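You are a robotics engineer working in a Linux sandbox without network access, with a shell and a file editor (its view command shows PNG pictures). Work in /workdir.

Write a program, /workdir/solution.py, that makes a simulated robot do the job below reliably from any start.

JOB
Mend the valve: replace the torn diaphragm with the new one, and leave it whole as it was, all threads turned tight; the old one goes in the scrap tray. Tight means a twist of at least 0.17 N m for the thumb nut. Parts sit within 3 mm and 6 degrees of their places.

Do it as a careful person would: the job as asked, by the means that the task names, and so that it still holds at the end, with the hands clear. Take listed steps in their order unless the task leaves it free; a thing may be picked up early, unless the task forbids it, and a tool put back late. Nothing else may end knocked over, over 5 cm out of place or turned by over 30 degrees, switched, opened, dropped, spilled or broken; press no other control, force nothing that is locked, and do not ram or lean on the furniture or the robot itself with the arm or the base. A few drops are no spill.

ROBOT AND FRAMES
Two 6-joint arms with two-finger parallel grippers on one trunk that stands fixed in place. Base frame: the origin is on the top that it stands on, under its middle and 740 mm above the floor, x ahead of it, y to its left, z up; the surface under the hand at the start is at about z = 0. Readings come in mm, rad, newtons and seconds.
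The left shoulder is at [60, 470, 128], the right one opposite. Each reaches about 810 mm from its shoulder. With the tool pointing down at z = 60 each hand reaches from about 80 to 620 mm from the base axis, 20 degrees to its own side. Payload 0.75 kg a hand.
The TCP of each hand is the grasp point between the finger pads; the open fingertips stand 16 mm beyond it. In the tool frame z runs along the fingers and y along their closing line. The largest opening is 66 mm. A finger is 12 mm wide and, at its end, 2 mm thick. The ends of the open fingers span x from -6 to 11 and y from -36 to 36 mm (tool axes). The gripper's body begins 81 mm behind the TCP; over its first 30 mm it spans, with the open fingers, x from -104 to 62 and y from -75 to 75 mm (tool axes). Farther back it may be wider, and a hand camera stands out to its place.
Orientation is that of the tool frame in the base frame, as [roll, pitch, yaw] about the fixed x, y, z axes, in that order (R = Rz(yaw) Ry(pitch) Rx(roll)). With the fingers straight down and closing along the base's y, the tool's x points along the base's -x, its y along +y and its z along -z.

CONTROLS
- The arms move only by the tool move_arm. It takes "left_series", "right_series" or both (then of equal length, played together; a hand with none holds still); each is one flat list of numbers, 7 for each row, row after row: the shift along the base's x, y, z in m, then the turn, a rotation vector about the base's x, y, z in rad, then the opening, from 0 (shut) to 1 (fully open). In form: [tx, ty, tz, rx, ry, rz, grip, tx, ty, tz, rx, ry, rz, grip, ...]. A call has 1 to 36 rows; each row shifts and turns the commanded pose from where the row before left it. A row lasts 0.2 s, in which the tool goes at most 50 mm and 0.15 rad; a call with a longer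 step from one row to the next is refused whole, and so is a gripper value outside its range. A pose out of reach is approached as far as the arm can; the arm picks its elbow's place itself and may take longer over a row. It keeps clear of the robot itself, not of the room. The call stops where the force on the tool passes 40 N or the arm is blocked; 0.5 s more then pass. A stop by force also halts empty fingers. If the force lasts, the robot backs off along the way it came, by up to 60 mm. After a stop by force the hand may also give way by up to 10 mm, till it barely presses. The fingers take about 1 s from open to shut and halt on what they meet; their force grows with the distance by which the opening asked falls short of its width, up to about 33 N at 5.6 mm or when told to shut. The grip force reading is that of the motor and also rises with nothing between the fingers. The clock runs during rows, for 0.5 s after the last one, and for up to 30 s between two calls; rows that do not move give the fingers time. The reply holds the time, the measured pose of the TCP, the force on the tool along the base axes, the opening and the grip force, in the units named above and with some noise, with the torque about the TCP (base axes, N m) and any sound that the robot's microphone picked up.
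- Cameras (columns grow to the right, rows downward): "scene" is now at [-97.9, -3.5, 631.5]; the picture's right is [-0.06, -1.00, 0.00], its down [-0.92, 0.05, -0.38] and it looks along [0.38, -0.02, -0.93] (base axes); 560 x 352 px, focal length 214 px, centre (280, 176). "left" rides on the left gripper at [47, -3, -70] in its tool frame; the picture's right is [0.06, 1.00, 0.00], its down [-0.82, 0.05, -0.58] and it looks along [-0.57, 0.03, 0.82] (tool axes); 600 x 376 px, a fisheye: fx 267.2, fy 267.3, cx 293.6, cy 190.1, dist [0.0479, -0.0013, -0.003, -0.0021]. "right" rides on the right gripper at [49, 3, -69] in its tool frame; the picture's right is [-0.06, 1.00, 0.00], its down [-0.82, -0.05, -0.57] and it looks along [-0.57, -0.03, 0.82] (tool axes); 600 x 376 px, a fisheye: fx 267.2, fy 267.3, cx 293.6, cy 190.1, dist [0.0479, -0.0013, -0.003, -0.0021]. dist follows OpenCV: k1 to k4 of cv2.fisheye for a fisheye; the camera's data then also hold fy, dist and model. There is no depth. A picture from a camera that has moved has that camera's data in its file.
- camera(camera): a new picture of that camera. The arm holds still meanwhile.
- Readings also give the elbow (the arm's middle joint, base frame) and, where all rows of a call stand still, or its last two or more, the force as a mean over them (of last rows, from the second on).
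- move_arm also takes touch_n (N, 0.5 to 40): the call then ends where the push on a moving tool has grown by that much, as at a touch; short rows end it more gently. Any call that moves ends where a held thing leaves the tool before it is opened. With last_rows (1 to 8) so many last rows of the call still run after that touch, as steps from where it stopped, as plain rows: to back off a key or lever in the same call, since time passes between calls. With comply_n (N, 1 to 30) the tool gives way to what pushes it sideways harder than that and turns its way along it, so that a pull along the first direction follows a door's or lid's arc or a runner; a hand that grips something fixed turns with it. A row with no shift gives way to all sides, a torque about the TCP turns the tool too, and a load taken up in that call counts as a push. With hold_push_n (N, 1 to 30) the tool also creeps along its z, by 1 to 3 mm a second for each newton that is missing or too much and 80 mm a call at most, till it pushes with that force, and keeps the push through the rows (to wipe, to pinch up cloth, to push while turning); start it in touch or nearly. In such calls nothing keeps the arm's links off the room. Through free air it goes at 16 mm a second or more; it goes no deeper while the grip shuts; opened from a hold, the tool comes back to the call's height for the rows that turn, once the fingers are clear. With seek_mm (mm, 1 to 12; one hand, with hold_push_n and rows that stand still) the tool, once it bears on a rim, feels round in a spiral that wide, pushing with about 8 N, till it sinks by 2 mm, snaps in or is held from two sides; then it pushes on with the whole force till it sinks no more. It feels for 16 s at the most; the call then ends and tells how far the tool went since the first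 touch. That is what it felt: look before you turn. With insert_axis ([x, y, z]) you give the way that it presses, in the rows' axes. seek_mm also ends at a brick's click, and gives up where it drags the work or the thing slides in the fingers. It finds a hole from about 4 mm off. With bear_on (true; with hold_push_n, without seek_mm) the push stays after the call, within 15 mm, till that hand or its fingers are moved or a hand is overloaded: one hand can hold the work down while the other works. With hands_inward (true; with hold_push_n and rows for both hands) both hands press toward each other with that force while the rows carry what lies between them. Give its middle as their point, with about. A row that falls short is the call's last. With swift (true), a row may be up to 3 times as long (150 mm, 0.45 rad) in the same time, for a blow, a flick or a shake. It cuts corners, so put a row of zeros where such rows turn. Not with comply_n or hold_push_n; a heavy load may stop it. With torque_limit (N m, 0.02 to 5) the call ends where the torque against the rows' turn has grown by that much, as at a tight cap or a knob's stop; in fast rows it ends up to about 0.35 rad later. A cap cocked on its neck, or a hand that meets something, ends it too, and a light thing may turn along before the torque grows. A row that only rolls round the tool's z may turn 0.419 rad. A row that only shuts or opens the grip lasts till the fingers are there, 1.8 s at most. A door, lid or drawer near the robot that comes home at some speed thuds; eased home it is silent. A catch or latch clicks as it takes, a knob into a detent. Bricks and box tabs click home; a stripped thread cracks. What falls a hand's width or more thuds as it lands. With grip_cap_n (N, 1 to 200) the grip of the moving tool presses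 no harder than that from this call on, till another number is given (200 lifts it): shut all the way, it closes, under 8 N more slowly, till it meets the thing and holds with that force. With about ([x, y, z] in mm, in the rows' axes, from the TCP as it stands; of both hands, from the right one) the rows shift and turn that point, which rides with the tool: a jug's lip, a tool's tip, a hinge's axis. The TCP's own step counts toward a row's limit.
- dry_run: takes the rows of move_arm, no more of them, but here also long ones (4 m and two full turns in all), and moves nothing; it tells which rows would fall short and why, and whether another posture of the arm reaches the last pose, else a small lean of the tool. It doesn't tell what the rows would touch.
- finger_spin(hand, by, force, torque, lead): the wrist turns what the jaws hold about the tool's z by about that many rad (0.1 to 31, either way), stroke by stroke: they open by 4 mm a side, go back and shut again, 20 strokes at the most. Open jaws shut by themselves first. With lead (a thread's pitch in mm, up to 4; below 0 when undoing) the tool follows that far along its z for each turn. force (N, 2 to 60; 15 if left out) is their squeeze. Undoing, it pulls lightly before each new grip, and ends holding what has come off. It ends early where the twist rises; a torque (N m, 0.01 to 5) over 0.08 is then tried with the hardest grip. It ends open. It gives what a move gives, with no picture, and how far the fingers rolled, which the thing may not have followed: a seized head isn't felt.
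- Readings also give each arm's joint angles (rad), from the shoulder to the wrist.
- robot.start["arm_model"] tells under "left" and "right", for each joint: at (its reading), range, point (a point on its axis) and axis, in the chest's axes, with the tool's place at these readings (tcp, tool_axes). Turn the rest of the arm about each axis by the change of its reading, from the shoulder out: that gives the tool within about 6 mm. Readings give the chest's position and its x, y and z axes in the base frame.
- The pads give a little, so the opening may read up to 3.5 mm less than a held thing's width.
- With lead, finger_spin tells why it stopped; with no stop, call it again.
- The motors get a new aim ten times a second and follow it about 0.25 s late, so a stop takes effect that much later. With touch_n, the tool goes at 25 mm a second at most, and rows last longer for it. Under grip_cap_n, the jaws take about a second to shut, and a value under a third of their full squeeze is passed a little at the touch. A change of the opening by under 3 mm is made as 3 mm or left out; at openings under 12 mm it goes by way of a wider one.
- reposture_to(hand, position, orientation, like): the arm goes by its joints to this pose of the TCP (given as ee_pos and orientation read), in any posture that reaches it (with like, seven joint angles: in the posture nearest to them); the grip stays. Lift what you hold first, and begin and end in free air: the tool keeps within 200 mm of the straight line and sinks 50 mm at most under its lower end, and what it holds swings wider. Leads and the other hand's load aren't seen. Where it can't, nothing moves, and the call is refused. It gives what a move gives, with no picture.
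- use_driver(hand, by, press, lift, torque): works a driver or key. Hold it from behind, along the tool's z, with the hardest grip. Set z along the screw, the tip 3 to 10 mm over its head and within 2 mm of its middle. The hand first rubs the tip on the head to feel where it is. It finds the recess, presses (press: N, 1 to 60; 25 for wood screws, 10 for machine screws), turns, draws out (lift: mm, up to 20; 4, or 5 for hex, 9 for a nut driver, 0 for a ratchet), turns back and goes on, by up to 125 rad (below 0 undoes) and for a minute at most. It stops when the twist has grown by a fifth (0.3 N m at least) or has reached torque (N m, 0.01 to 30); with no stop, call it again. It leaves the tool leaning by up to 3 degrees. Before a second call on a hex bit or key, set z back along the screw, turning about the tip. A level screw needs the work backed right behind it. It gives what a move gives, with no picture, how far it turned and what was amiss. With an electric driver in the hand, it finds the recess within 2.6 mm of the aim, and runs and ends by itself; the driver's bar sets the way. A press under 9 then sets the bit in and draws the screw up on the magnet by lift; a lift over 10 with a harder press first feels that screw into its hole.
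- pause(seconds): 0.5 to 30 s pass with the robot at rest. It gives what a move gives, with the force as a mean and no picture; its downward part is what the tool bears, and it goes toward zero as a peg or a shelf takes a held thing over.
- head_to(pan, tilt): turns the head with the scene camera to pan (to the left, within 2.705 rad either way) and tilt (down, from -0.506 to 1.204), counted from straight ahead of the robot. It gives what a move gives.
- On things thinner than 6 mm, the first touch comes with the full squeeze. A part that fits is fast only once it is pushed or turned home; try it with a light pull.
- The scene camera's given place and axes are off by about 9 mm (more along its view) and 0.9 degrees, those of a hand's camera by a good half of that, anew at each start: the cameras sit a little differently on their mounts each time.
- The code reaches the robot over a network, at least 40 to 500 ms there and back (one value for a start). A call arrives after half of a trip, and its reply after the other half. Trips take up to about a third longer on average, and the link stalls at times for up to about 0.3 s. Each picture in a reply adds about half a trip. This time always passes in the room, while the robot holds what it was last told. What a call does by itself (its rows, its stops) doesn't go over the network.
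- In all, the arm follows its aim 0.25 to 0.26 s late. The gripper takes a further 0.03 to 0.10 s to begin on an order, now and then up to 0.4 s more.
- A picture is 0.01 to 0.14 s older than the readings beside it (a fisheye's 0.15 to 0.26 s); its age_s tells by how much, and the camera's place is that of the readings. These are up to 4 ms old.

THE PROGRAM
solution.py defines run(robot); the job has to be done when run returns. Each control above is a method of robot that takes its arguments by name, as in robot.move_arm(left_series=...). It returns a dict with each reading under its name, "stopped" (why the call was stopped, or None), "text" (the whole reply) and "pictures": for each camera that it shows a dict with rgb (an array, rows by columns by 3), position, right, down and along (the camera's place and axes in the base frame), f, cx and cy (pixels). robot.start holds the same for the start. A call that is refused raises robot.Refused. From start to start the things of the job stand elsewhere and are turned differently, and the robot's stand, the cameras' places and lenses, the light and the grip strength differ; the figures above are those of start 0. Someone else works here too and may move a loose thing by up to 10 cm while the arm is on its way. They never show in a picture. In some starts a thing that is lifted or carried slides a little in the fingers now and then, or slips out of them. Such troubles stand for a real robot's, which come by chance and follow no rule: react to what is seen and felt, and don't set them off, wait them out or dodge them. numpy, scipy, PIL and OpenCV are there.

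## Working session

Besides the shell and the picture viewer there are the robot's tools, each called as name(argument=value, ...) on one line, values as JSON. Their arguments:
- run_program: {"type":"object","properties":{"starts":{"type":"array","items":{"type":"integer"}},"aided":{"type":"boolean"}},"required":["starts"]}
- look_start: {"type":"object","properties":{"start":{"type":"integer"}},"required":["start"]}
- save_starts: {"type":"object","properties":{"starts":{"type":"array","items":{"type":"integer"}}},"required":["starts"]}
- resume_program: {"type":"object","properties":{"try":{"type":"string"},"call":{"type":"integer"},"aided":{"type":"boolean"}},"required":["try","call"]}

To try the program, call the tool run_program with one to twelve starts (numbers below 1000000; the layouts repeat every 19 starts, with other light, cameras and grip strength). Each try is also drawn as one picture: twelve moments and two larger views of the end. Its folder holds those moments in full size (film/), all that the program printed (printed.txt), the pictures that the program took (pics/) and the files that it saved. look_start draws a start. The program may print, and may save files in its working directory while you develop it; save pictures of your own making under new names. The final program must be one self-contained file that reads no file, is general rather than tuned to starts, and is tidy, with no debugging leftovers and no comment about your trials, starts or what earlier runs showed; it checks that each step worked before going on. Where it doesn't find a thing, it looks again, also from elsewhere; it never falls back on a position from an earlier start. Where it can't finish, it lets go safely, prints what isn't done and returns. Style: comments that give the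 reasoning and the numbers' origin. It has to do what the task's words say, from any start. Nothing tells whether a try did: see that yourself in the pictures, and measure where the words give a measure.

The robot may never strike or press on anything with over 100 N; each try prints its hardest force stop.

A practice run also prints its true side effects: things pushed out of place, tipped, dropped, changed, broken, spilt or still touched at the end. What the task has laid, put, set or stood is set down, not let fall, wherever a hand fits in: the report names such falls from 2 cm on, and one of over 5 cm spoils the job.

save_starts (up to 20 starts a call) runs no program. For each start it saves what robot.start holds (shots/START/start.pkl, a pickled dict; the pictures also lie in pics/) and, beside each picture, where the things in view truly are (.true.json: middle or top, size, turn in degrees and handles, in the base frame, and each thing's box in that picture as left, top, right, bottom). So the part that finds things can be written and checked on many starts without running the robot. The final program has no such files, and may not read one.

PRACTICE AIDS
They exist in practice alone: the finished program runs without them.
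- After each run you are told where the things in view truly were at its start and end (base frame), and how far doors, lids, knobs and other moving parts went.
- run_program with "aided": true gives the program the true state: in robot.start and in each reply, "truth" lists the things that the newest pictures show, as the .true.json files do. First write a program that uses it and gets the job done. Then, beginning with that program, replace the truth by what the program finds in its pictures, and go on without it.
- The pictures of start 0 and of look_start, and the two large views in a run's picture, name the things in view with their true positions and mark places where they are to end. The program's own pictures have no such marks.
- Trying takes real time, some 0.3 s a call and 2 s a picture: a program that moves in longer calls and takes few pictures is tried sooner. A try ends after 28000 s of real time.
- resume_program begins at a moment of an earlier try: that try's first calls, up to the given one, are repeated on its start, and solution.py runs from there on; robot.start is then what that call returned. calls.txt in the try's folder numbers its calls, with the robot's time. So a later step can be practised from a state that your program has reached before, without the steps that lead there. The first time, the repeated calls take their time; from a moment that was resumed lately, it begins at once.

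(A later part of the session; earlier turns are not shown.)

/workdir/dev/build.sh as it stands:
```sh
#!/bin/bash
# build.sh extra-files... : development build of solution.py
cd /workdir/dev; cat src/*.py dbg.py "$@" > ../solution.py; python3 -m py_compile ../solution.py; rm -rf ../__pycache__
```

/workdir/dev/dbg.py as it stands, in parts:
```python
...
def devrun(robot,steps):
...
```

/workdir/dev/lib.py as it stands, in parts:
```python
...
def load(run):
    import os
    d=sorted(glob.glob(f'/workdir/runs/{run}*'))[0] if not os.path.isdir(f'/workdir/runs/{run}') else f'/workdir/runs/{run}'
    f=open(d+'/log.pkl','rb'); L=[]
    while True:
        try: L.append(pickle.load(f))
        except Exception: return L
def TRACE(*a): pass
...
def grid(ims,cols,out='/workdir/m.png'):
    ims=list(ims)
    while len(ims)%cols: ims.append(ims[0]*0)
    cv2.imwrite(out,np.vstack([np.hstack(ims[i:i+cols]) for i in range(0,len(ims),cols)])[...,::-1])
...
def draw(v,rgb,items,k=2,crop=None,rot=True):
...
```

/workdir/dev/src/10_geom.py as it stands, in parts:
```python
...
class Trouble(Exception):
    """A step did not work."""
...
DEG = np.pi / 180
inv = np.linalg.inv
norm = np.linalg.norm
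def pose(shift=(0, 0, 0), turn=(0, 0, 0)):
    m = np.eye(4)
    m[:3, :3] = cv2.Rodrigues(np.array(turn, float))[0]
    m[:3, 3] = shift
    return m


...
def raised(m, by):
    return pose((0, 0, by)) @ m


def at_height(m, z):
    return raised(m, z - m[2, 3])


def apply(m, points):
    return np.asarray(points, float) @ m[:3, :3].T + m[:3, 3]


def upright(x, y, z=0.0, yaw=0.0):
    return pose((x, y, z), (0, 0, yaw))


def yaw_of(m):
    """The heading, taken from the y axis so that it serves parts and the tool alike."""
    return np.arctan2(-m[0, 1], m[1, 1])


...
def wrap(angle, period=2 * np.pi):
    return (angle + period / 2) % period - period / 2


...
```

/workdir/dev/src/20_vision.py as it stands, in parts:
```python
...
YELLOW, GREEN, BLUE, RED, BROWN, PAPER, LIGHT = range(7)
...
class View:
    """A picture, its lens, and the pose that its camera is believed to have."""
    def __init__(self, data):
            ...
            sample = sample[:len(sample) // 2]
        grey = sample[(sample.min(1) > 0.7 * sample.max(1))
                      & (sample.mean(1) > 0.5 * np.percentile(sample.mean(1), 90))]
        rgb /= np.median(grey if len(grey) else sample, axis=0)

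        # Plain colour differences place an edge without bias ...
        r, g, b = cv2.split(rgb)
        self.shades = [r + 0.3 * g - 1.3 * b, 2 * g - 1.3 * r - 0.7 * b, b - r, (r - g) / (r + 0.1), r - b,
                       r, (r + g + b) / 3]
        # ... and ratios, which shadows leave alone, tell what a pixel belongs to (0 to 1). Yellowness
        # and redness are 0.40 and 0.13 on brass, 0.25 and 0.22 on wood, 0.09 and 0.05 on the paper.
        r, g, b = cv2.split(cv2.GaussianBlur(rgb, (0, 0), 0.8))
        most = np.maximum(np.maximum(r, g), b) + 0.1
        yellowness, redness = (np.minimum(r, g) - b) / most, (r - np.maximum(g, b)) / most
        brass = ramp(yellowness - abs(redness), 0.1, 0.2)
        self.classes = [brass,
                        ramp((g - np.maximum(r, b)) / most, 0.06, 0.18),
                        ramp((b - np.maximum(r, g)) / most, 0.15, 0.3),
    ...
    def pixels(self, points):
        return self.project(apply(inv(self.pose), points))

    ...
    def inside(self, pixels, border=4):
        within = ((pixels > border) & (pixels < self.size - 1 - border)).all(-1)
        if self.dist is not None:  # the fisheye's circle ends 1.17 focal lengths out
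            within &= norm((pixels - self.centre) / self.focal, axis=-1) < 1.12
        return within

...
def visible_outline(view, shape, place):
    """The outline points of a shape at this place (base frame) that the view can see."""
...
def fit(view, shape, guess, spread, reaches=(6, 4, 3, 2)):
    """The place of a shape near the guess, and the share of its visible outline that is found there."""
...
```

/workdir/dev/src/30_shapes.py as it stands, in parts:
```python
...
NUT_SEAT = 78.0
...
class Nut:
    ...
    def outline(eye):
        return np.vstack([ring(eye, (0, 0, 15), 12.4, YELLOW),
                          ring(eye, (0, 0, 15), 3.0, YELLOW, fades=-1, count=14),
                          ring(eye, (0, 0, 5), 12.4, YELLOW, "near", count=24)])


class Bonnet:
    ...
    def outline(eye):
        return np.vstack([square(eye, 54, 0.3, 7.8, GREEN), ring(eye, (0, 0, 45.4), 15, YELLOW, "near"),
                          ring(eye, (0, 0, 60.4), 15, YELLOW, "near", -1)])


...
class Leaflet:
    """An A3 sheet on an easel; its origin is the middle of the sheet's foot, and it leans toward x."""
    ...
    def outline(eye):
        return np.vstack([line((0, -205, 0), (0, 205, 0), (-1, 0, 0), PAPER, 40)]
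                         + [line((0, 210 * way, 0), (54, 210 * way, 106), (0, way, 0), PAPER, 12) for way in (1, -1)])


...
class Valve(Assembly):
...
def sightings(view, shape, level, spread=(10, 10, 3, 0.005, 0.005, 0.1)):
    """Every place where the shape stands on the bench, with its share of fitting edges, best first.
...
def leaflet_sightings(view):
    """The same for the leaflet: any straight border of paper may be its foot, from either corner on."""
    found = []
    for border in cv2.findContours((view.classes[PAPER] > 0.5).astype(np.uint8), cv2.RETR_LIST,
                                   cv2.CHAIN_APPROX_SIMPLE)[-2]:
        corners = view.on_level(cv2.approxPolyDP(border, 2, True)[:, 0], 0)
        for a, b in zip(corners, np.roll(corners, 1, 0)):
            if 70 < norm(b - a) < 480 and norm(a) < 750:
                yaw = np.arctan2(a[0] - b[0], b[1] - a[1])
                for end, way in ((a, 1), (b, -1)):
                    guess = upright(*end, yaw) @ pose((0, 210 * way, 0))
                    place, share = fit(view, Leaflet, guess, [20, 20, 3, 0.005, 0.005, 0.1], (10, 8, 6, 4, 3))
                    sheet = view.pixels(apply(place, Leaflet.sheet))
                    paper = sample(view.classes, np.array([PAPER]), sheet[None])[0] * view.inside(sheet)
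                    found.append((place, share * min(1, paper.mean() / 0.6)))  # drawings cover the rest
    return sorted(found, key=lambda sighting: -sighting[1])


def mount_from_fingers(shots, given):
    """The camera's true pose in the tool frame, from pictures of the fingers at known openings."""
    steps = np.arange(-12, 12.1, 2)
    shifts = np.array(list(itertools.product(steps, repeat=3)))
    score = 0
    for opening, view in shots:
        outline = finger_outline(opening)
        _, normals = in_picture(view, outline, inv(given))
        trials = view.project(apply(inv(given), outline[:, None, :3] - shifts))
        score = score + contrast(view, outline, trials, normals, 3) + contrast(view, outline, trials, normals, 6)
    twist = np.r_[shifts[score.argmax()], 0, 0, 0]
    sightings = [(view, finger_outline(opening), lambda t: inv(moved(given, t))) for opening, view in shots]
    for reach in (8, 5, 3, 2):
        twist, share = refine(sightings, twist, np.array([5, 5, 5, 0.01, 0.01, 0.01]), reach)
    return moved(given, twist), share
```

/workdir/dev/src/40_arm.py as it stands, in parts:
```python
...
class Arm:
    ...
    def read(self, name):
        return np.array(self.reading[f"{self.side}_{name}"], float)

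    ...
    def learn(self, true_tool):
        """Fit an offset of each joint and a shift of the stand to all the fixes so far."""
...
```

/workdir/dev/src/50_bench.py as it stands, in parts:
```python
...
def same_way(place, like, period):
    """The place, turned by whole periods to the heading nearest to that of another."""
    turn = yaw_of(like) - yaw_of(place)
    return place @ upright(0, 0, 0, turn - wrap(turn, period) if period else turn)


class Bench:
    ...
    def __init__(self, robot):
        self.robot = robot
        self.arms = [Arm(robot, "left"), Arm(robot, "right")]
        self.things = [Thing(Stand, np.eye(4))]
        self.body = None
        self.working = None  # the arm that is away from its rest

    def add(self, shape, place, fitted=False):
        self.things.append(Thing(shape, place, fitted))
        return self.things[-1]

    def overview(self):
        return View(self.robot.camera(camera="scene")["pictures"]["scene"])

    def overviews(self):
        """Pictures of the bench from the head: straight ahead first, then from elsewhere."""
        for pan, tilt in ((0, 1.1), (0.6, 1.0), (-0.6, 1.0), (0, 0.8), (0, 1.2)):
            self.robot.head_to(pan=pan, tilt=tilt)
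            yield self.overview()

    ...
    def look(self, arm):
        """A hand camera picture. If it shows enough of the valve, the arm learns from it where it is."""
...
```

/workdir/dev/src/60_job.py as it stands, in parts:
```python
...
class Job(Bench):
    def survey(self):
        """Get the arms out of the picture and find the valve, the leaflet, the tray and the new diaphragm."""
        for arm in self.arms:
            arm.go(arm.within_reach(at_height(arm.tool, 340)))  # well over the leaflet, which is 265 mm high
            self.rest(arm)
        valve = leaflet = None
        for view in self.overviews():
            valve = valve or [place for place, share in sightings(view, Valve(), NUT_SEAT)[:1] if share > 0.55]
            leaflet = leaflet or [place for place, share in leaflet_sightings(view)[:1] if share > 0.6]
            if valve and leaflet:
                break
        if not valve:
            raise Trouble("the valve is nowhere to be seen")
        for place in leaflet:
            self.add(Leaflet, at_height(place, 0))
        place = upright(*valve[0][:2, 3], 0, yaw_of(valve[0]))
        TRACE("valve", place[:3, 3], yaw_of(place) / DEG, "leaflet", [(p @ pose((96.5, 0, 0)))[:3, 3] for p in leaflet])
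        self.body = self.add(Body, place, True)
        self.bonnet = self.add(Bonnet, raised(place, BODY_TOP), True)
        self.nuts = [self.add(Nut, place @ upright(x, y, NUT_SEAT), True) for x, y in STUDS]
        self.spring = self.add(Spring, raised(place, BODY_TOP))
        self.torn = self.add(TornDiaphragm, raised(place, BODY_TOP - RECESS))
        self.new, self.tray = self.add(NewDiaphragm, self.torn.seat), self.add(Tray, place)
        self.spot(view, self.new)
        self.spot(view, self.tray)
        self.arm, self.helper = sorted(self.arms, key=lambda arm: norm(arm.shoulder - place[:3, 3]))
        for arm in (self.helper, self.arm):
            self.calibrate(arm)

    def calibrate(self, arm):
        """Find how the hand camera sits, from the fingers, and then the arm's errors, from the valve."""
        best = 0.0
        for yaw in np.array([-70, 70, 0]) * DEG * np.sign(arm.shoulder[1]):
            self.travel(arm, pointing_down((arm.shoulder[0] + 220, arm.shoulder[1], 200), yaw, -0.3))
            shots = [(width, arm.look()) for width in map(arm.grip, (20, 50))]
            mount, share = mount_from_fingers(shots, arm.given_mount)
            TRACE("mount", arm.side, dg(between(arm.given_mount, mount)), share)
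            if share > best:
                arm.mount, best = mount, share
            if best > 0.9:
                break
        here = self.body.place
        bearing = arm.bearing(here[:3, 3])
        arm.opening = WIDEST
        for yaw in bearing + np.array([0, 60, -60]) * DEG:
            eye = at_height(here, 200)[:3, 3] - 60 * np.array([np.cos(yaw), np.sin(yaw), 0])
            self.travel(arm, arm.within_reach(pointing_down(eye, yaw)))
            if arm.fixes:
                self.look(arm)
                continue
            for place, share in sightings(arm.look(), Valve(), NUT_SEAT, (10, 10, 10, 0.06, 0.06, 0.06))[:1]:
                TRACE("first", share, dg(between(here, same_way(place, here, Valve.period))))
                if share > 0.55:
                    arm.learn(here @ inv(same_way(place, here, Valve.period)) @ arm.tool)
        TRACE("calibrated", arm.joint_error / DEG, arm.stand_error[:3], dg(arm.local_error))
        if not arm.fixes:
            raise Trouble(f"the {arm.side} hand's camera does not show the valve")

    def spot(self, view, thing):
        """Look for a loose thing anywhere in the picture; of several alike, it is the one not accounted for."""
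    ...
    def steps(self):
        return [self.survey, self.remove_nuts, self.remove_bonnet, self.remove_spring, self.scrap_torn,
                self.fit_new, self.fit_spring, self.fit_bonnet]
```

```bash
cd /workdir/runs; for s in 0 3 4 6 8 14 15 13; do echo "== $s"; grep -E "valve \[|mount|first|calibrated|spot|aim" 012_start$s/trace.txt | sed 's/^\[[^]]*\] //; s/  */ /g' | cut -c1-110 | awk '/^aim|^first|^spot/{printf "%s %s; ", $1, ($1=="aim"? $(NF-1): ($1=="first"? $2 : $NF)); next}{print}'; done
```

```text
== 0
valve [251.58 97. 0. ] 179.64 leaflet [array([489.52, 92.76, -9.13])]
spot 1.0; spot 1.0; mount right [-4.88 -0.09 -8.93 -0.47 -0.64 0.15] 0.995
first 0.922; aim 0.928; aim 0.91; calibrated [-0.99 -0.13 -0.17 1.8 -2.35 3.97] [-21.46 -1.95 0.2 ] [ 0.04 0.33 -0.28 0.04 -0.07 0.07]
mount left [ 1.14 -0.91 1.79 -0.92 -0.31 0.35] 0.986
first 0.922; aim 0.936; aim 0.919; calibrated [ 0.21 0.09 -0.18 1.43 -0.23 -2.55] [-7.33 0.26 0.32] [0.01 0.2 0.18 0.06 0.04 0. ]
== 3
valve [ 95.56 -158.71 0. ] 0.335 leaflet [array([-178.09, -134.17, -0.98])]
spot 1.0; spot 1.0; mount left [ 2.62 -0.46 -2.11 -0.32 0.21 -0. ] 1.0
first 0.911; aim 0.755; aim 0.912; calibrated [ 0.1 0.12 -0.31 1.19 -0.57 -0.78] [ 7.53 -6.95 2.28] [ 0.55 -0.2 -0.49 0.42 0.27 -0.16]
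mount right [-2.21 3.28 0.34 0.61 -0.68 -0.2 ] 1.0
first 0.903; aim 0.948; aim 0.846; calibrated [-0.8 -0.25 0.04 3.47 0.35 1.11] [ 8.73 -12.42 0.09] [ 0.09 0.07 -0.21 0.11 0. -0.1 ]
== 4
valve [199.52 144.85 0. ] 0.426 leaflet [array([549.66, 494.61, 0.23])]
spot 1.0; spot 1.0; mount right [-2.16 -3.02 -5.25 0.19 -0.08 -0.12] 0.995
first 0.96; aim 0.962; aim 0.951; calibrated [ 0.03 0.33 0.03 0.61 0.41 -1.51] [-7.08 -5.93 0.42] [-0.22 0.21 -0.67 0.01 -0.02 -0.12]
mount left [-0.73 2.26 -4.81 -0.49 -0.39 -0.3 ] 0.986
first 0.933; aim 0.942; aim 0.954; calibrated [-0.13 0.13 -0.11 -0.68 1.53 0.7 ] [-7.44 -6.25 1.13] [ 0.01 0.06 -0.26 0.29 -0.03 -0.06]
== 6
valve [311.88 144.11 0. ] 0.174 leaflet [array([544.89, 110.02, -5.41])]
spot 0.952; spot 1.0; mount right [ 4.58 0.34 -2.45 0.06 -0.57 0.25] 0.995
first 0.957; aim 0.933; calibrated [-0.16 0.01 0.1 0.76 -0.44 -2.86] [ 1.11 -6.39 -1.03] [ 0.27 0.05 -0.69 0.2 -0.02 0.04]
mount left [ 3.16 -3.63 -4.2 -0.26 -0.23 -0.05] 0.995
first 0.922; aim 0.939; aim 0.906; calibrated [-0.78 -0.12 -0.01 1.73 0.6 -1.21] [ 2.98 -5.5 0.44] [-0.08 0.09 -0.08 0.15 0.1 -0.01]
== 8
valve [215.06 156.11 0. ] 0.331 leaflet [array([506.88, 151.39, 0.3 ])]
spot 1.0; spot 1.0; mount right [-5.26 1.27 5.15 0.48 0.14 0.35] 1.0
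first 0.923; aim 0.916; aim 0.921; calibrated [-0.05 0.51 -0.03 -0.89 1.17 2.53] [6.8 6.37 2.85] [-0.5 0.21 -0.5 -0.13 -0.19 -0.12]
mount left [ 3.92 2.42 0.41 -0.04 -0.1 0.06] 0.981
first 0.925; aim 0.943; aim 0.95; calibrated [ 0.06 0.22 0.22 -1.25 2.97 -0.12] [13.68 3.33 1. ] [ 0.26 -0.13 0.17 0.11 0.06 0.03]
== 14
valve [157.04 134.54 0. ] -0.134 leaflet [array([209.13, 356.75, -0.02])]
spot 1.0; spot 1.0; mount right [ 1.86 1.62 -2.51 0.18 0.04 0.25] 1.0
first 0.922; aim 0.882; aim 0.882; calibrated [ 0.26 0.12 0.02 -0.21 0.36 -0.94] [ -1.32 -14.59 2.39] [-0.56 0.53 -0.37 0.14 -0.26 -0.12]
mount left [-2.57 -1.84 8.46 -0.2 -0.79 -0.29] 0.971
first 0.934; aim 0.947; calibrated [-0.21 -0. -0.21 0.62 0.08 1.79] [ -2.61 -14.01 0.72] [-0.06 -0.07 -0.05 0.12 0.04 0.01]
== 15
valve [251.28 119.47 0. ] 0.835 leaflet [array([531.1 , 187.65, 6.02])]
spot 1.0; spot 1.0; mount right [-7.68 2.27 -2.02 -0.16 -0.48 0.17] 0.995
first 0.895; aim 0.873; aim 0.906; calibrated [ 0.51 0.06 -0.28 0.73 -0.12 -1.37] [ 0.26 14.98 1.94] [-0.14 0.38 -0.14 0.1 -0.2 0.02]
mount left [ 5.31 -1.78 -4.8 -0.31 -0.04 -0.1 ] 0.99
first 0.947; aim 0.93; aim 0.919; calibrated [-0.4 -0.11 0.2 -1.11 0.81 -0.77] [-10.59 15.52 0.05] [ 0.13 0.08 0.11 0.21 0.11 -0.03]
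== 13
valve [153.43 105.4 0. ] -0.068 leaflet [array([379.05, 253.71, 5.21])]
spot 1.0; spot 1.0; mount right [ 5.9 -0.07 -1.85 0.1 -0.53 -0.28] 0.995
first 0.923; aim 0.952; aim 0.938; calibrated [-0.96 -0.25 -0.04 3.51 -0.8 5.32] [-8.98 1.85 -0.07] [-0.04 0.01 0.32 0.1 -0.01 -0.08]
mount left [ 11.47 1.64 -11.15 0.01 -0.4 0. ] 0.976
first 0.891; aim 0.036; aim 0.018; calibrated [-14.48 0.65 -0.26 1.82 -0.11 72.8 ] [-123.17 -104.27 1.42] [-0.25 -0.26 0.02 0.18 -0.22 0.72]
```

```bash
cd /workdir/dev; cat > t9.py <<'EOF'
from lib import *
ims=[];ms=[]
for s in (4,8,14):
    L=load(f'012_start{s}'); d=[e[3]['pictures']['scene'] for e in L if e[1]=='camera' and 'scene' in e[3]['pictures']][0]; v=View(d)
    F=leaflet_sightings(v); print([(f[0][:2,3].round(),round(yaw_of(f[0])/DEG),round(float(f[1]),2)) for f in F[:5]])
    ims.append(draw(v,d['rgb'],[(Leaflet,F[0][0])],k=2,crop=(60,0,320,170),rot=False)); ms.append(cv2.resize(np.dstack([v.classes[PAPER]*255]*3).astype(np.uint8)[:170,60:320],None,fx=2,fy=2))
grid(ims+ms,3)
EOF
python3 t9.py
```

```text
[(array([502., 579.]), -61, 0.7), (array([505., 580.]), -61, 0.7), (array([303., 262.]), -5, 0.67), (array([570.,  60.]), 91, 0.65), (array([549.,  60.]), 91, 0.61)]
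[(array([411., 162.]), -6, 0.83), (array([414., 192.]), -6, 0.81), (array([619., 139.]), 174, 0.76), (array([547., 148.]), -9, 0.52), (array([537., 354.]), 151, 0.48)]
[(array([304., 340.]), 170, 0.91), (array([478., 132.]), 94, 0.8), (array([477., 132.]), 94, 0.8), (array([267., 319.]), -11, 0.73), (array([267., 319.]), -11, 0.73)]
```

View /workdir/m.png

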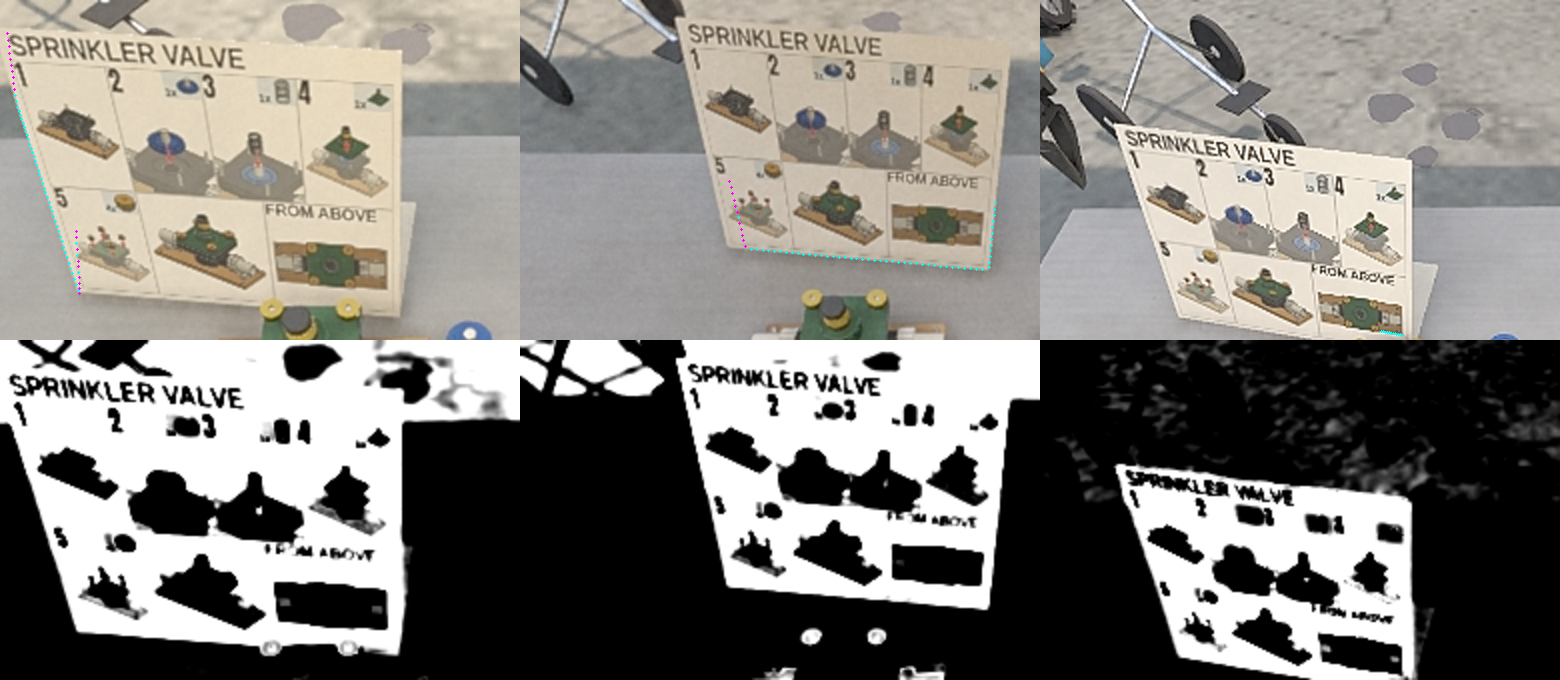

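```bash
cd /workdir/dev; python3 - <<'EOF'
s=open('src/30_shapes.py').read()
s=s.replace("(54, 210 * way, 106), (0, way, 0), PAPER, 12)","(68, 210 * way, 133), (0, way, 0), PAPER, 20)")
s=s.replace('''                    place, share = fit(view, Leaflet, guess, [20, 20, 3, 0.005, 0.005, 0.1], (10, 8, 6, 4, 3))
''','''                    place, share = fit(view, Leaflet, guess, (30, 30, 10, 0.02, 0.02, 0.1), (10, 8, 6, 4, 3))
                    share *= len(visible_outline(view, Leaflet, place)) / len(Leaflet.outline(None))
''')
s=s.replace("steps = np.arange(-12, 12.1, 2)","steps = np.arange(-16, 16.1, 2)")
open('src/30_shapes.py','w').write(s)
s=open('src/20_vision.py').read()
s=s.replace('''r - b,
                       r, (r + g + b) / 3]''','''r - b,
                       np.maximum(r, 0.7), (r + g + b) / 3]''')
open('src/20_vision.py','w').write(s)
s=open('src/50_bench.py').read()
s=s.replace('''        return View(self.robot.camera(camera="scene")["pictures"]["scene"])
''','''        view = View(self.robot.camera(camera="scene")["pictures"]["scene"])
        view.pose = raised(view.pose, -self.head_error)
        return view
''').replace('''        self.working = None  # the arm''','''        self.head_error = 0.0  # by how much the scene camera's given place is too high
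        self.working = None  # the arm''')
open('src/50_bench.py','w').write(s)
s=open('src/60_job.py').read()
a=s.index("        valve = leaflet = None"); b=s.index("        self.body = self.add(Body")
s=s[:a]+'''        for view in self.overviews():
            place = best_of(sightings(view, Valve(), NUT_SEAT, (20, 20, 15, 0.01, 0.01, 0.1)), 0.55)
            if place is not None:
                break
        else:
            raise Trouble("the valve is nowhere to be seen")
        self.head_error = place[2, 3]
        place = upright(*place[:2, 3], 0, yaw_of(place))
        TRACE("valve", place[:3, 3], yaw_of(place) / DEG, self.head_error)
'''+s[b:]
s=s.replace('''        self.spot(view, self.new)
        self.spot(view, self.tray)
''','''        unseen = [self.new, self.tray]
        leaflet = None
        for view in self.overviews():
            unseen = [thing for thing in unseen if not self.spot(view, thing)]
            if leaflet is None:
                leaflet = best_of(leaflet_sightings(view), 0.6)
            if leaflet is not None and not unseen:
                break
        if leaflet is not None:
            self.add(Leaflet, upright(*leaflet[:2, 3], 0, yaw_of(leaflet)))
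            TRACE("leaflet", (leaflet @ pose((96.5, 0, 0)))[:3, 3])
''')
a=s.index("            for place, share in sightings(arm.look()"); b=s.index('        TRACE("calibrated"')
s=s[:a]+'''            place = best_of(sightings(arm.look(), Valve(), NUT_SEAT, (10, 10, 10, 0.06, 0.06, 0.06)), 0.55)
            if place is not None:
                arm.learn(here @ inv(same_way(place, here, Bonnet.period)) @ arm.tool)
'''+s[b:]
open('src/60_job.py','w').write(s)
s=open('src/30_shapes.py').read()
s=s.replace('''def mount_from_fingers''','''def best_of(found, least_share):
    return found[0][0] if found and found[0][1] > least_share else None


def mount_from_fingers''')
open('src/30_shapes.py','w').write(s)
EOF
cat > t8.py <<'EOF'
from lib import *
np.set_printoptions(precision=0)
for s,new in [(s,0) for s in range(19)]+[(s,1) for s in (0,3,4,6,8,13,14,15)]:
    st=pickle.load(open(f'/workdir/shots/{s}/start.pkl','rb')); d=st['pictures']['scene']
    if new: d=[e[3]['pictures']['scene'] for e in load(f'012_start{s}') if e[1]=='camera' and 'scene' in e[3]['pictures']][0]
    v=View(d)
    T=json.load(open(glob.glob(f'/workdir/shots/{s}/pics/*scene.true.json')[0])); T=T if isinstance(T,list) else T.get('things',T)
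    def f(n):
        t=[t for t in T if n in t['name']]
        return np.array((t[0].get('centre') or t[0].get('top'))[:2]) if t else np.array([-184,-124])
    p,sh=sightings(v,Valve(),78,(20,20,15,.01,.01,.1))[0]; v.pose=raised(v.pose,-p[2,3]); off=p[:2,3]-f('bonnet'); o=f'{s:2d} {sh:.2f} z{p[2,3]:.0f} yaw {wrap(yaw_of(p),np.pi)/DEG:.1f}'; v.hiding=[(inv(v.pose)@at_height(p,0),x) for x in Valve().solids]
    for n,shape,lev in (('tray',Tray,12),('new d',NewDiaphragm,5),('leaflet',None,0)):
        F=sightings(v,shape,lev) if shape else leaflet_sightings(v)
        p=F[0][0] if shape else F[0][0]@pose((96.5,0,0))
        o+=f" | {p[:2,3]-f(n)-off} {F[0][1]:.2f}/{max([x[1] for x in F if norm(x[0][:2,3]-F[0][0][:2,3])>30]+[0]):.2f}"
    print(o)
EOF
python3 t8.py
```

```text
 0 0.84 z-15 yaw -0.3 | [1. 1.] 1.00/0.00 | [3. 1.] 1.00/0.00 | [ 3. -1.] 1.00/0.55
 1 0.87 z-3 yaw 0.1 | [ 2. -4.] 1.00/0.00 | [ 0. -1.] 1.00/0.00 | [3. 2.] 0.99/0.38
 2 0.89 z1 yaw 0.2 | [1. 0.] 1.00/0.00 | [ 0. -0.] 1.00/0.00 | [2. 1.] 1.00/0.50
 3 0.80 z-4 yaw 0.0 | [-1.  1.] 1.00/0.00 | [2. 0.] 1.00/0.00 | [299. 959.] 0.44/0.25
 4 0.86 z5 yaw 0.5 | [ 4. -3.] 1.00/0.00 | [3. 0.] 1.00/0.00 | [ 0. -3.] 0.66/0.45
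 5 0.84 z-3 yaw -0.6 | [-1. -0.] 1.00/0.00 | [ 2. -1.] 1.00/0.00 | [ 2. -3.] 1.00/0.51
 6 0.87 z-21 yaw 0.4 | [5. 0.] 1.00/0.00 | [ 1. -1.] 1.00/0.00 | [4. 2.] 1.00/0.53
 7 0.89 z5 yaw 0.2 | [ 2. -1.] 1.00/0.00 | [-0.  0.] 1.00/0.00 | [3. 3.] 1.00/0.54
 8 0.88 z32 yaw 0.7 | [ 3. -0.] 1.00/0.00 | [ 2. -0.] 1.00/0.00 | [1. 2.] 1.00/0.49
 9 0.89 z2 yaw 0.1 | [ 2. -1.] 1.00/0.00 | [ 1. -1.] 0.98/0.65 | [0. 1.] 1.00/0.77
10 0.88 z17 yaw -0.2 | [ 2. -2.] 1.00/0.00 | [-0.  0.] 1.00/0.51 | [3. 0.] 1.00/0.59
11 0.84 z3 yaw -1.1 | [-1. -1.] 1.00/0.00 | [ 2. -2.] 1.00/0.00 | [ 4. -5.] 0.96/0.33
12 0.87 z-0 yaw -0.8 | [-4. -1.] 1.00/0.00 | [-3.  0.] 0.97/0.00 | [ 1. -4.] 1.00/0.57
13 0.89 z6 yaw 0.1 | [ 2. -1.] 1.00/0.00 | [-0.  1.] 1.00/0.45 | [-1. -4.] 0.82/0.40
14 0.91 z-6 yaw -0.2 | [ 2. -3.] 1.00/0.00 | [ 1. -1.] 1.00/0.00 | [5. 2.] 0.81/0.64
15 0.85 z4 yaw 1.0 | [1. 1.] 1.00/0.00 | [0. 3.] 0.97/0.00 | [1. 5.] 1.00/0.47
16 0.87 z9 yaw 0.2 | [1. 1.] 1.00/0.00 | [0. 1.] 0.98/0.00 | [2. 3.] 0.99/0.60
17 0.88 z10 yaw 0.9 | [ 7. -2.] 1.00/0.00 | [4. 1.] 1.00/0.00 | [-4. -1.] 0.81/0.71
18 0.88 z-1 yaw -0.1 | [ 0. -1.] 1.00/0.00 | [-0.  0.] 1.00/0.50 | [2. 0.] 1.00/0.64
 0 0.88 z-14 yaw -0.3 | [1. 1.] 1.00/0.00 | [3. 1.] 1.00/0.00 | [ 4. -1.] 1.00/0.49
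 3 0.74 z-2 yaw 0.2 | [-1. -1.] 1.00/0.00 | [ 1. -0.] 1.00/0.00 | [-0. -1.] 0.88/0.48
 4 0.85 z4 yaw 0.5 | [ 4. -4.] 1.00/0.00 | [ 3. -0.] 1.00/0.00 | [-1. -4.] 0.66/0.60
 6 0.86 z-23 yaw 0.3 | [5. 0.] 1.00/0.00 | [ 1. -1.] 1.00/0.00 | [4. 2.] 1.00/0.54
 8 0.87 z35 yaw 0.4 | [2. 1.] 1.00/0.00 | [2. 0.] 1.00/0.00 | [2. 2.] 1.00/0.50
13 0.90 z7 yaw -0.0 | [ 2. -1.] 1.00/0.00 | [-0.  1.] 1.00/0.44 | [ 0. -4.] 0.85/0.54
14 0.89 z-5 yaw -0.1 | [ 2. -3.] 1.00/0.00 | [ 1. -1.] 1.00/0.00 | [5. 1.] 0.80/0.70
15 0.86 z3 yaw 0.9 | [ 3. -2.] 1.00/0.00 | [-0.  2.] 1.00/0.00 | [-0.  4.] 1.00/0.49
```

```bash
cd /workdir/dev; python3 - <<'EOF'
s=open('src/30_shapes.py').read()
s=s.replace("share *= len(visible_outline(view, Leaflet, place)) / len(Leaflet.outline(None))","share *= view.inside(view.pixels(apply(place, Leaflet.outline(None)[:, :3]))).mean()")
open('src/30_shapes.py','w').write(s)
EOF
cat > x2.py <<'EOF'
def run(robot): devrun(robot,lambda job:job.steps())
EOF
./build.sh x2.py
```

```text
(no output)
```

run_program(starts=[0,4,3], aided=true)

```text
start 0: the program crashed; ended at 848 s after 599 calls; force stops 0; side effects: none; picture: runs/013_start0/film.png
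truly, at the start (base frame, mm): new diaphragm middle [143.0, 216.0, 12.0], turned 10.0 degrees; valve bonnet middle [260.0, 100.0, 106.0], turned -90.0 degrees; thumb nut middle [218.0, 142.0, 85.0], turned -90.0 degrees; thumb nut middle [302.0, 142.0, 85.0], turned -90.0 degrees; thumb nut middle [218.0, 58.0, 85.0], turned -90.0 degrees; thumb nut middle [302.0, 58.0, 85.0], turned -90.0 degrees; scrap tray top [227.0, -143.0, 4.0], turned -54.0 degrees; leaflet middle [495.0, 97.0, 133.0], turned -92.0 degrees
truly, at the end (base frame, mm): new diaphragm middle [143.0, 216.0, 12.0], turned 10.0 degrees; valve spring middle [278.0, 326.0, 13.0], turned -52.0 degrees; valve bonnet middle [-14.0, 182.0, 36.0], turned -90.0 degrees; thumb nut middle [201.0, 306.0, 8.0], turned 52.0 degrees; thumb nut middle [342.0, 285.0, 8.0], turned -127.0 degrees; thumb nut middle [144.0, 45.0, 8.0], turned -173.0 degrees; thumb nut middle [124.0, 123.0, 8.0], turned -60.0 degrees; torn diaphragm middle [259.0, 101.0, 76.0], turned -88.0 degrees; scrap tray top [227.0, -143.0, 4.0], turned -54.0 degrees; leaflet middle [495.0, 97.0, 133.0], turned -92.0 degrees; scrap tray middle [227.0, -143.0, 11.0], turned -54.0 degrees
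Traceback (most recent call last):
  File "solution.py", line 1365, in run
    def run(robot): devrun(robot,lambda job:job.steps())
                    ~~~~~~^^^^^^^^^^^^^^^^^^^^^^^^^^^^^^
  File "solution.py", line 1361, in devrun
    step()
    ~~~~^^
  File "solution.py", line 1286, in scrap_torn
    self.take(arm, self.torn, lean)
    ~~~~~~~~~^^^^^^^^^^^^^^^^^^^^^^
  File "solution.py", line 1130, in take
    raise Trouble(f"the fingers do not get hold of the {thing.shape.name}")
<run_path>.Trouble: the fingers do not get hold of the torn diaphragm

start 4: the program crashed; ended at 1138 s after 729 calls; force stops 0; side effects: none; picture: runs/013_start4/film.png
truly, at the start (base frame, mm): new diaphragm middle [257.0, -30.0, 12.0], turned -120.0 degrees; valve bonnet middle [210.0, 150.0, 106.0], turned -90.0 degrees; thumb nut middle [168.0, 192.0, 85.0], turned -90.0 degrees; thumb nut middle [252.0, 192.0, 85.0], turned -90.0 degrees; thumb nut middle [168.0, 108.0, 85.0], turned -90.0 degrees; thumb nut middle [252.0, 108.0, 85.0], turned -90.0 degrees; scrap tray top [180.0, -180.0, 4.0], turned -90.0 degrees; leaflet middle [408.0, 258.0, 133.0], turned -96.0 degrees; scrap tray middle [180.0, -180.0, 11.0], turned -90.0 degrees
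truly, at the end (base frame, mm): new diaphragm middle [257.0, -30.0, 12.0], turned -120.0 degrees; valve spring middle [188.0, 349.0, 13.0], turned 83.0 degrees; valve bonnet middle [-66.0, 291.0, 36.0], turned -90.0 degrees; thumb nut middle [32.0, 192.0, 8.0], turned 7.0 degrees; thumb nut middle [92.0, 231.0, 8.0], turned -7.0 degrees; thumb nut middle [89.0, 129.0, 8.0], turned -7.0 degrees; thumb nut middle [149.0, -31.0, 8.0], turned -14.0 degrees; torn diaphragm middle [211.0, 150.0, 76.0], turned -86.0 degrees; scrap tray top [180.0, -180.0, 4.0], turned -90.0 degrees; leaflet middle [408.0, 258.0, 133.0], turned -96.0 degrees; scrap tray middle [180.0, -180.0, 11.0], turned -90.0 degrees
Traceback (most recent call last):
  File "solution.py", line 1365, in run
    def run(robot): devrun(robot,lambda job:job.steps())
                    ~~~~~~^^^^^^^^^^^^^^^^^^^^^^^^^^^^^^
  File "solution.py", line 1361, in devrun
    step()
    ~~~~^^
  File "solution.py", line 1286, in scrap_torn
    self.take(arm, self.torn, lean)
    ~~~~~~~~~^^^^^^^^^^^^^^^^^^^^^^
  File "solution.py", line 1130, in take
    raise Trouble(f"the fingers do not get hold of the {thing.shape.name}")
<run_path>.Trouble: the fingers do not get hold of the torn diaphragm

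start 3: the program crashed; ended at 133 s after 82 calls; force stops 0; side effects: none; picture: runs/013_start3/film.png
truly, at the start (base frame, mm): new diaphragm middle [313.0, -44.0, 12.0], turned 87.0 degrees; valve bonnet middle [90.0, -150.0, 106.0], turned 90.0 degrees; thumb nut middle [132.0, -192.0, 85.0], turned 90.0 degrees; thumb nut middle [48.0, -192.0, 85.0], turned 90.0 degrees; thumb nut middle [132.0, -108.0, 85.0], turned 90.0 degrees; thumb nut middle [48.0, -108.0, 85.0], turned 90.0 degrees; scrap tray top [120.0, 180.0, 4.0], turned 90.0 degrees
truly, at the end (base frame, mm): new diaphragm middle [313.0, -44.0, 12.0], turned 87.0 degrees; valve bonnet middle [90.0, -150.0, 106.0], turned 90.0 degrees; thumb nut middle [132.0, -192.0, 86.0], turned 90.0 degrees; thumb nut middle [48.0, -192.0, 85.0], turned 90.0 degrees; thumb nut middle [132.0, -108.0, 88.0], turned 110.0 degrees; thumb nut middle [48.0, -108.0, 86.0], turned 90.0 degrees; scrap tray top [120.0, 180.0, 4.0], turned 90.0 degrees; scrap tray middle [120.0, 180.0, 11.0], turned 90.0 degrees; leaflet middle [-184.0, -124.0, 133.0], turned 89.0 degrees
Traceback (most recent call last):
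  File "solution.py", line 1365, in run
    def run(robot): devrun(robot,lambda job:job.steps())
                    ~~~~~~^^^^^^^^^^^^^^^^^^^^^^^^^^^^^^
  File "solution.py", line 1361, in devrun
    step()
    ~~~~^^
  File "solution.py", line 1271, in remove_nuts
    self.unscrew(nut)
    ~~~~~~~~~~~~^^^^^
  File "solution.py", line 1236, in unscrew
    risen = self.gauge(nut)
  File "solution.py", line 1214, in gauge
    raise Trouble("a nut is not on its stud")
<run_path>.Trouble: a nut is not on its stud
```

```bash
cd /workdir/dev && wc -l src/*.py && cat build.sh
```

```text
  118 src/10_geom.py
  229 src/20_vision.py
  236 src/30_shapes.py
  228 src/40_arm.py
  186 src/50_bench.py
  311 src/60_job.py
 1308 total
#!/bin/bash
# build.sh extra-files... : development build of solution.py
cd /workdir/dev; cat src/*.py dbg.py "$@" > ../solution.py; python3 -m py_compile ../solution.py; rm -rf ../__pycache__
```

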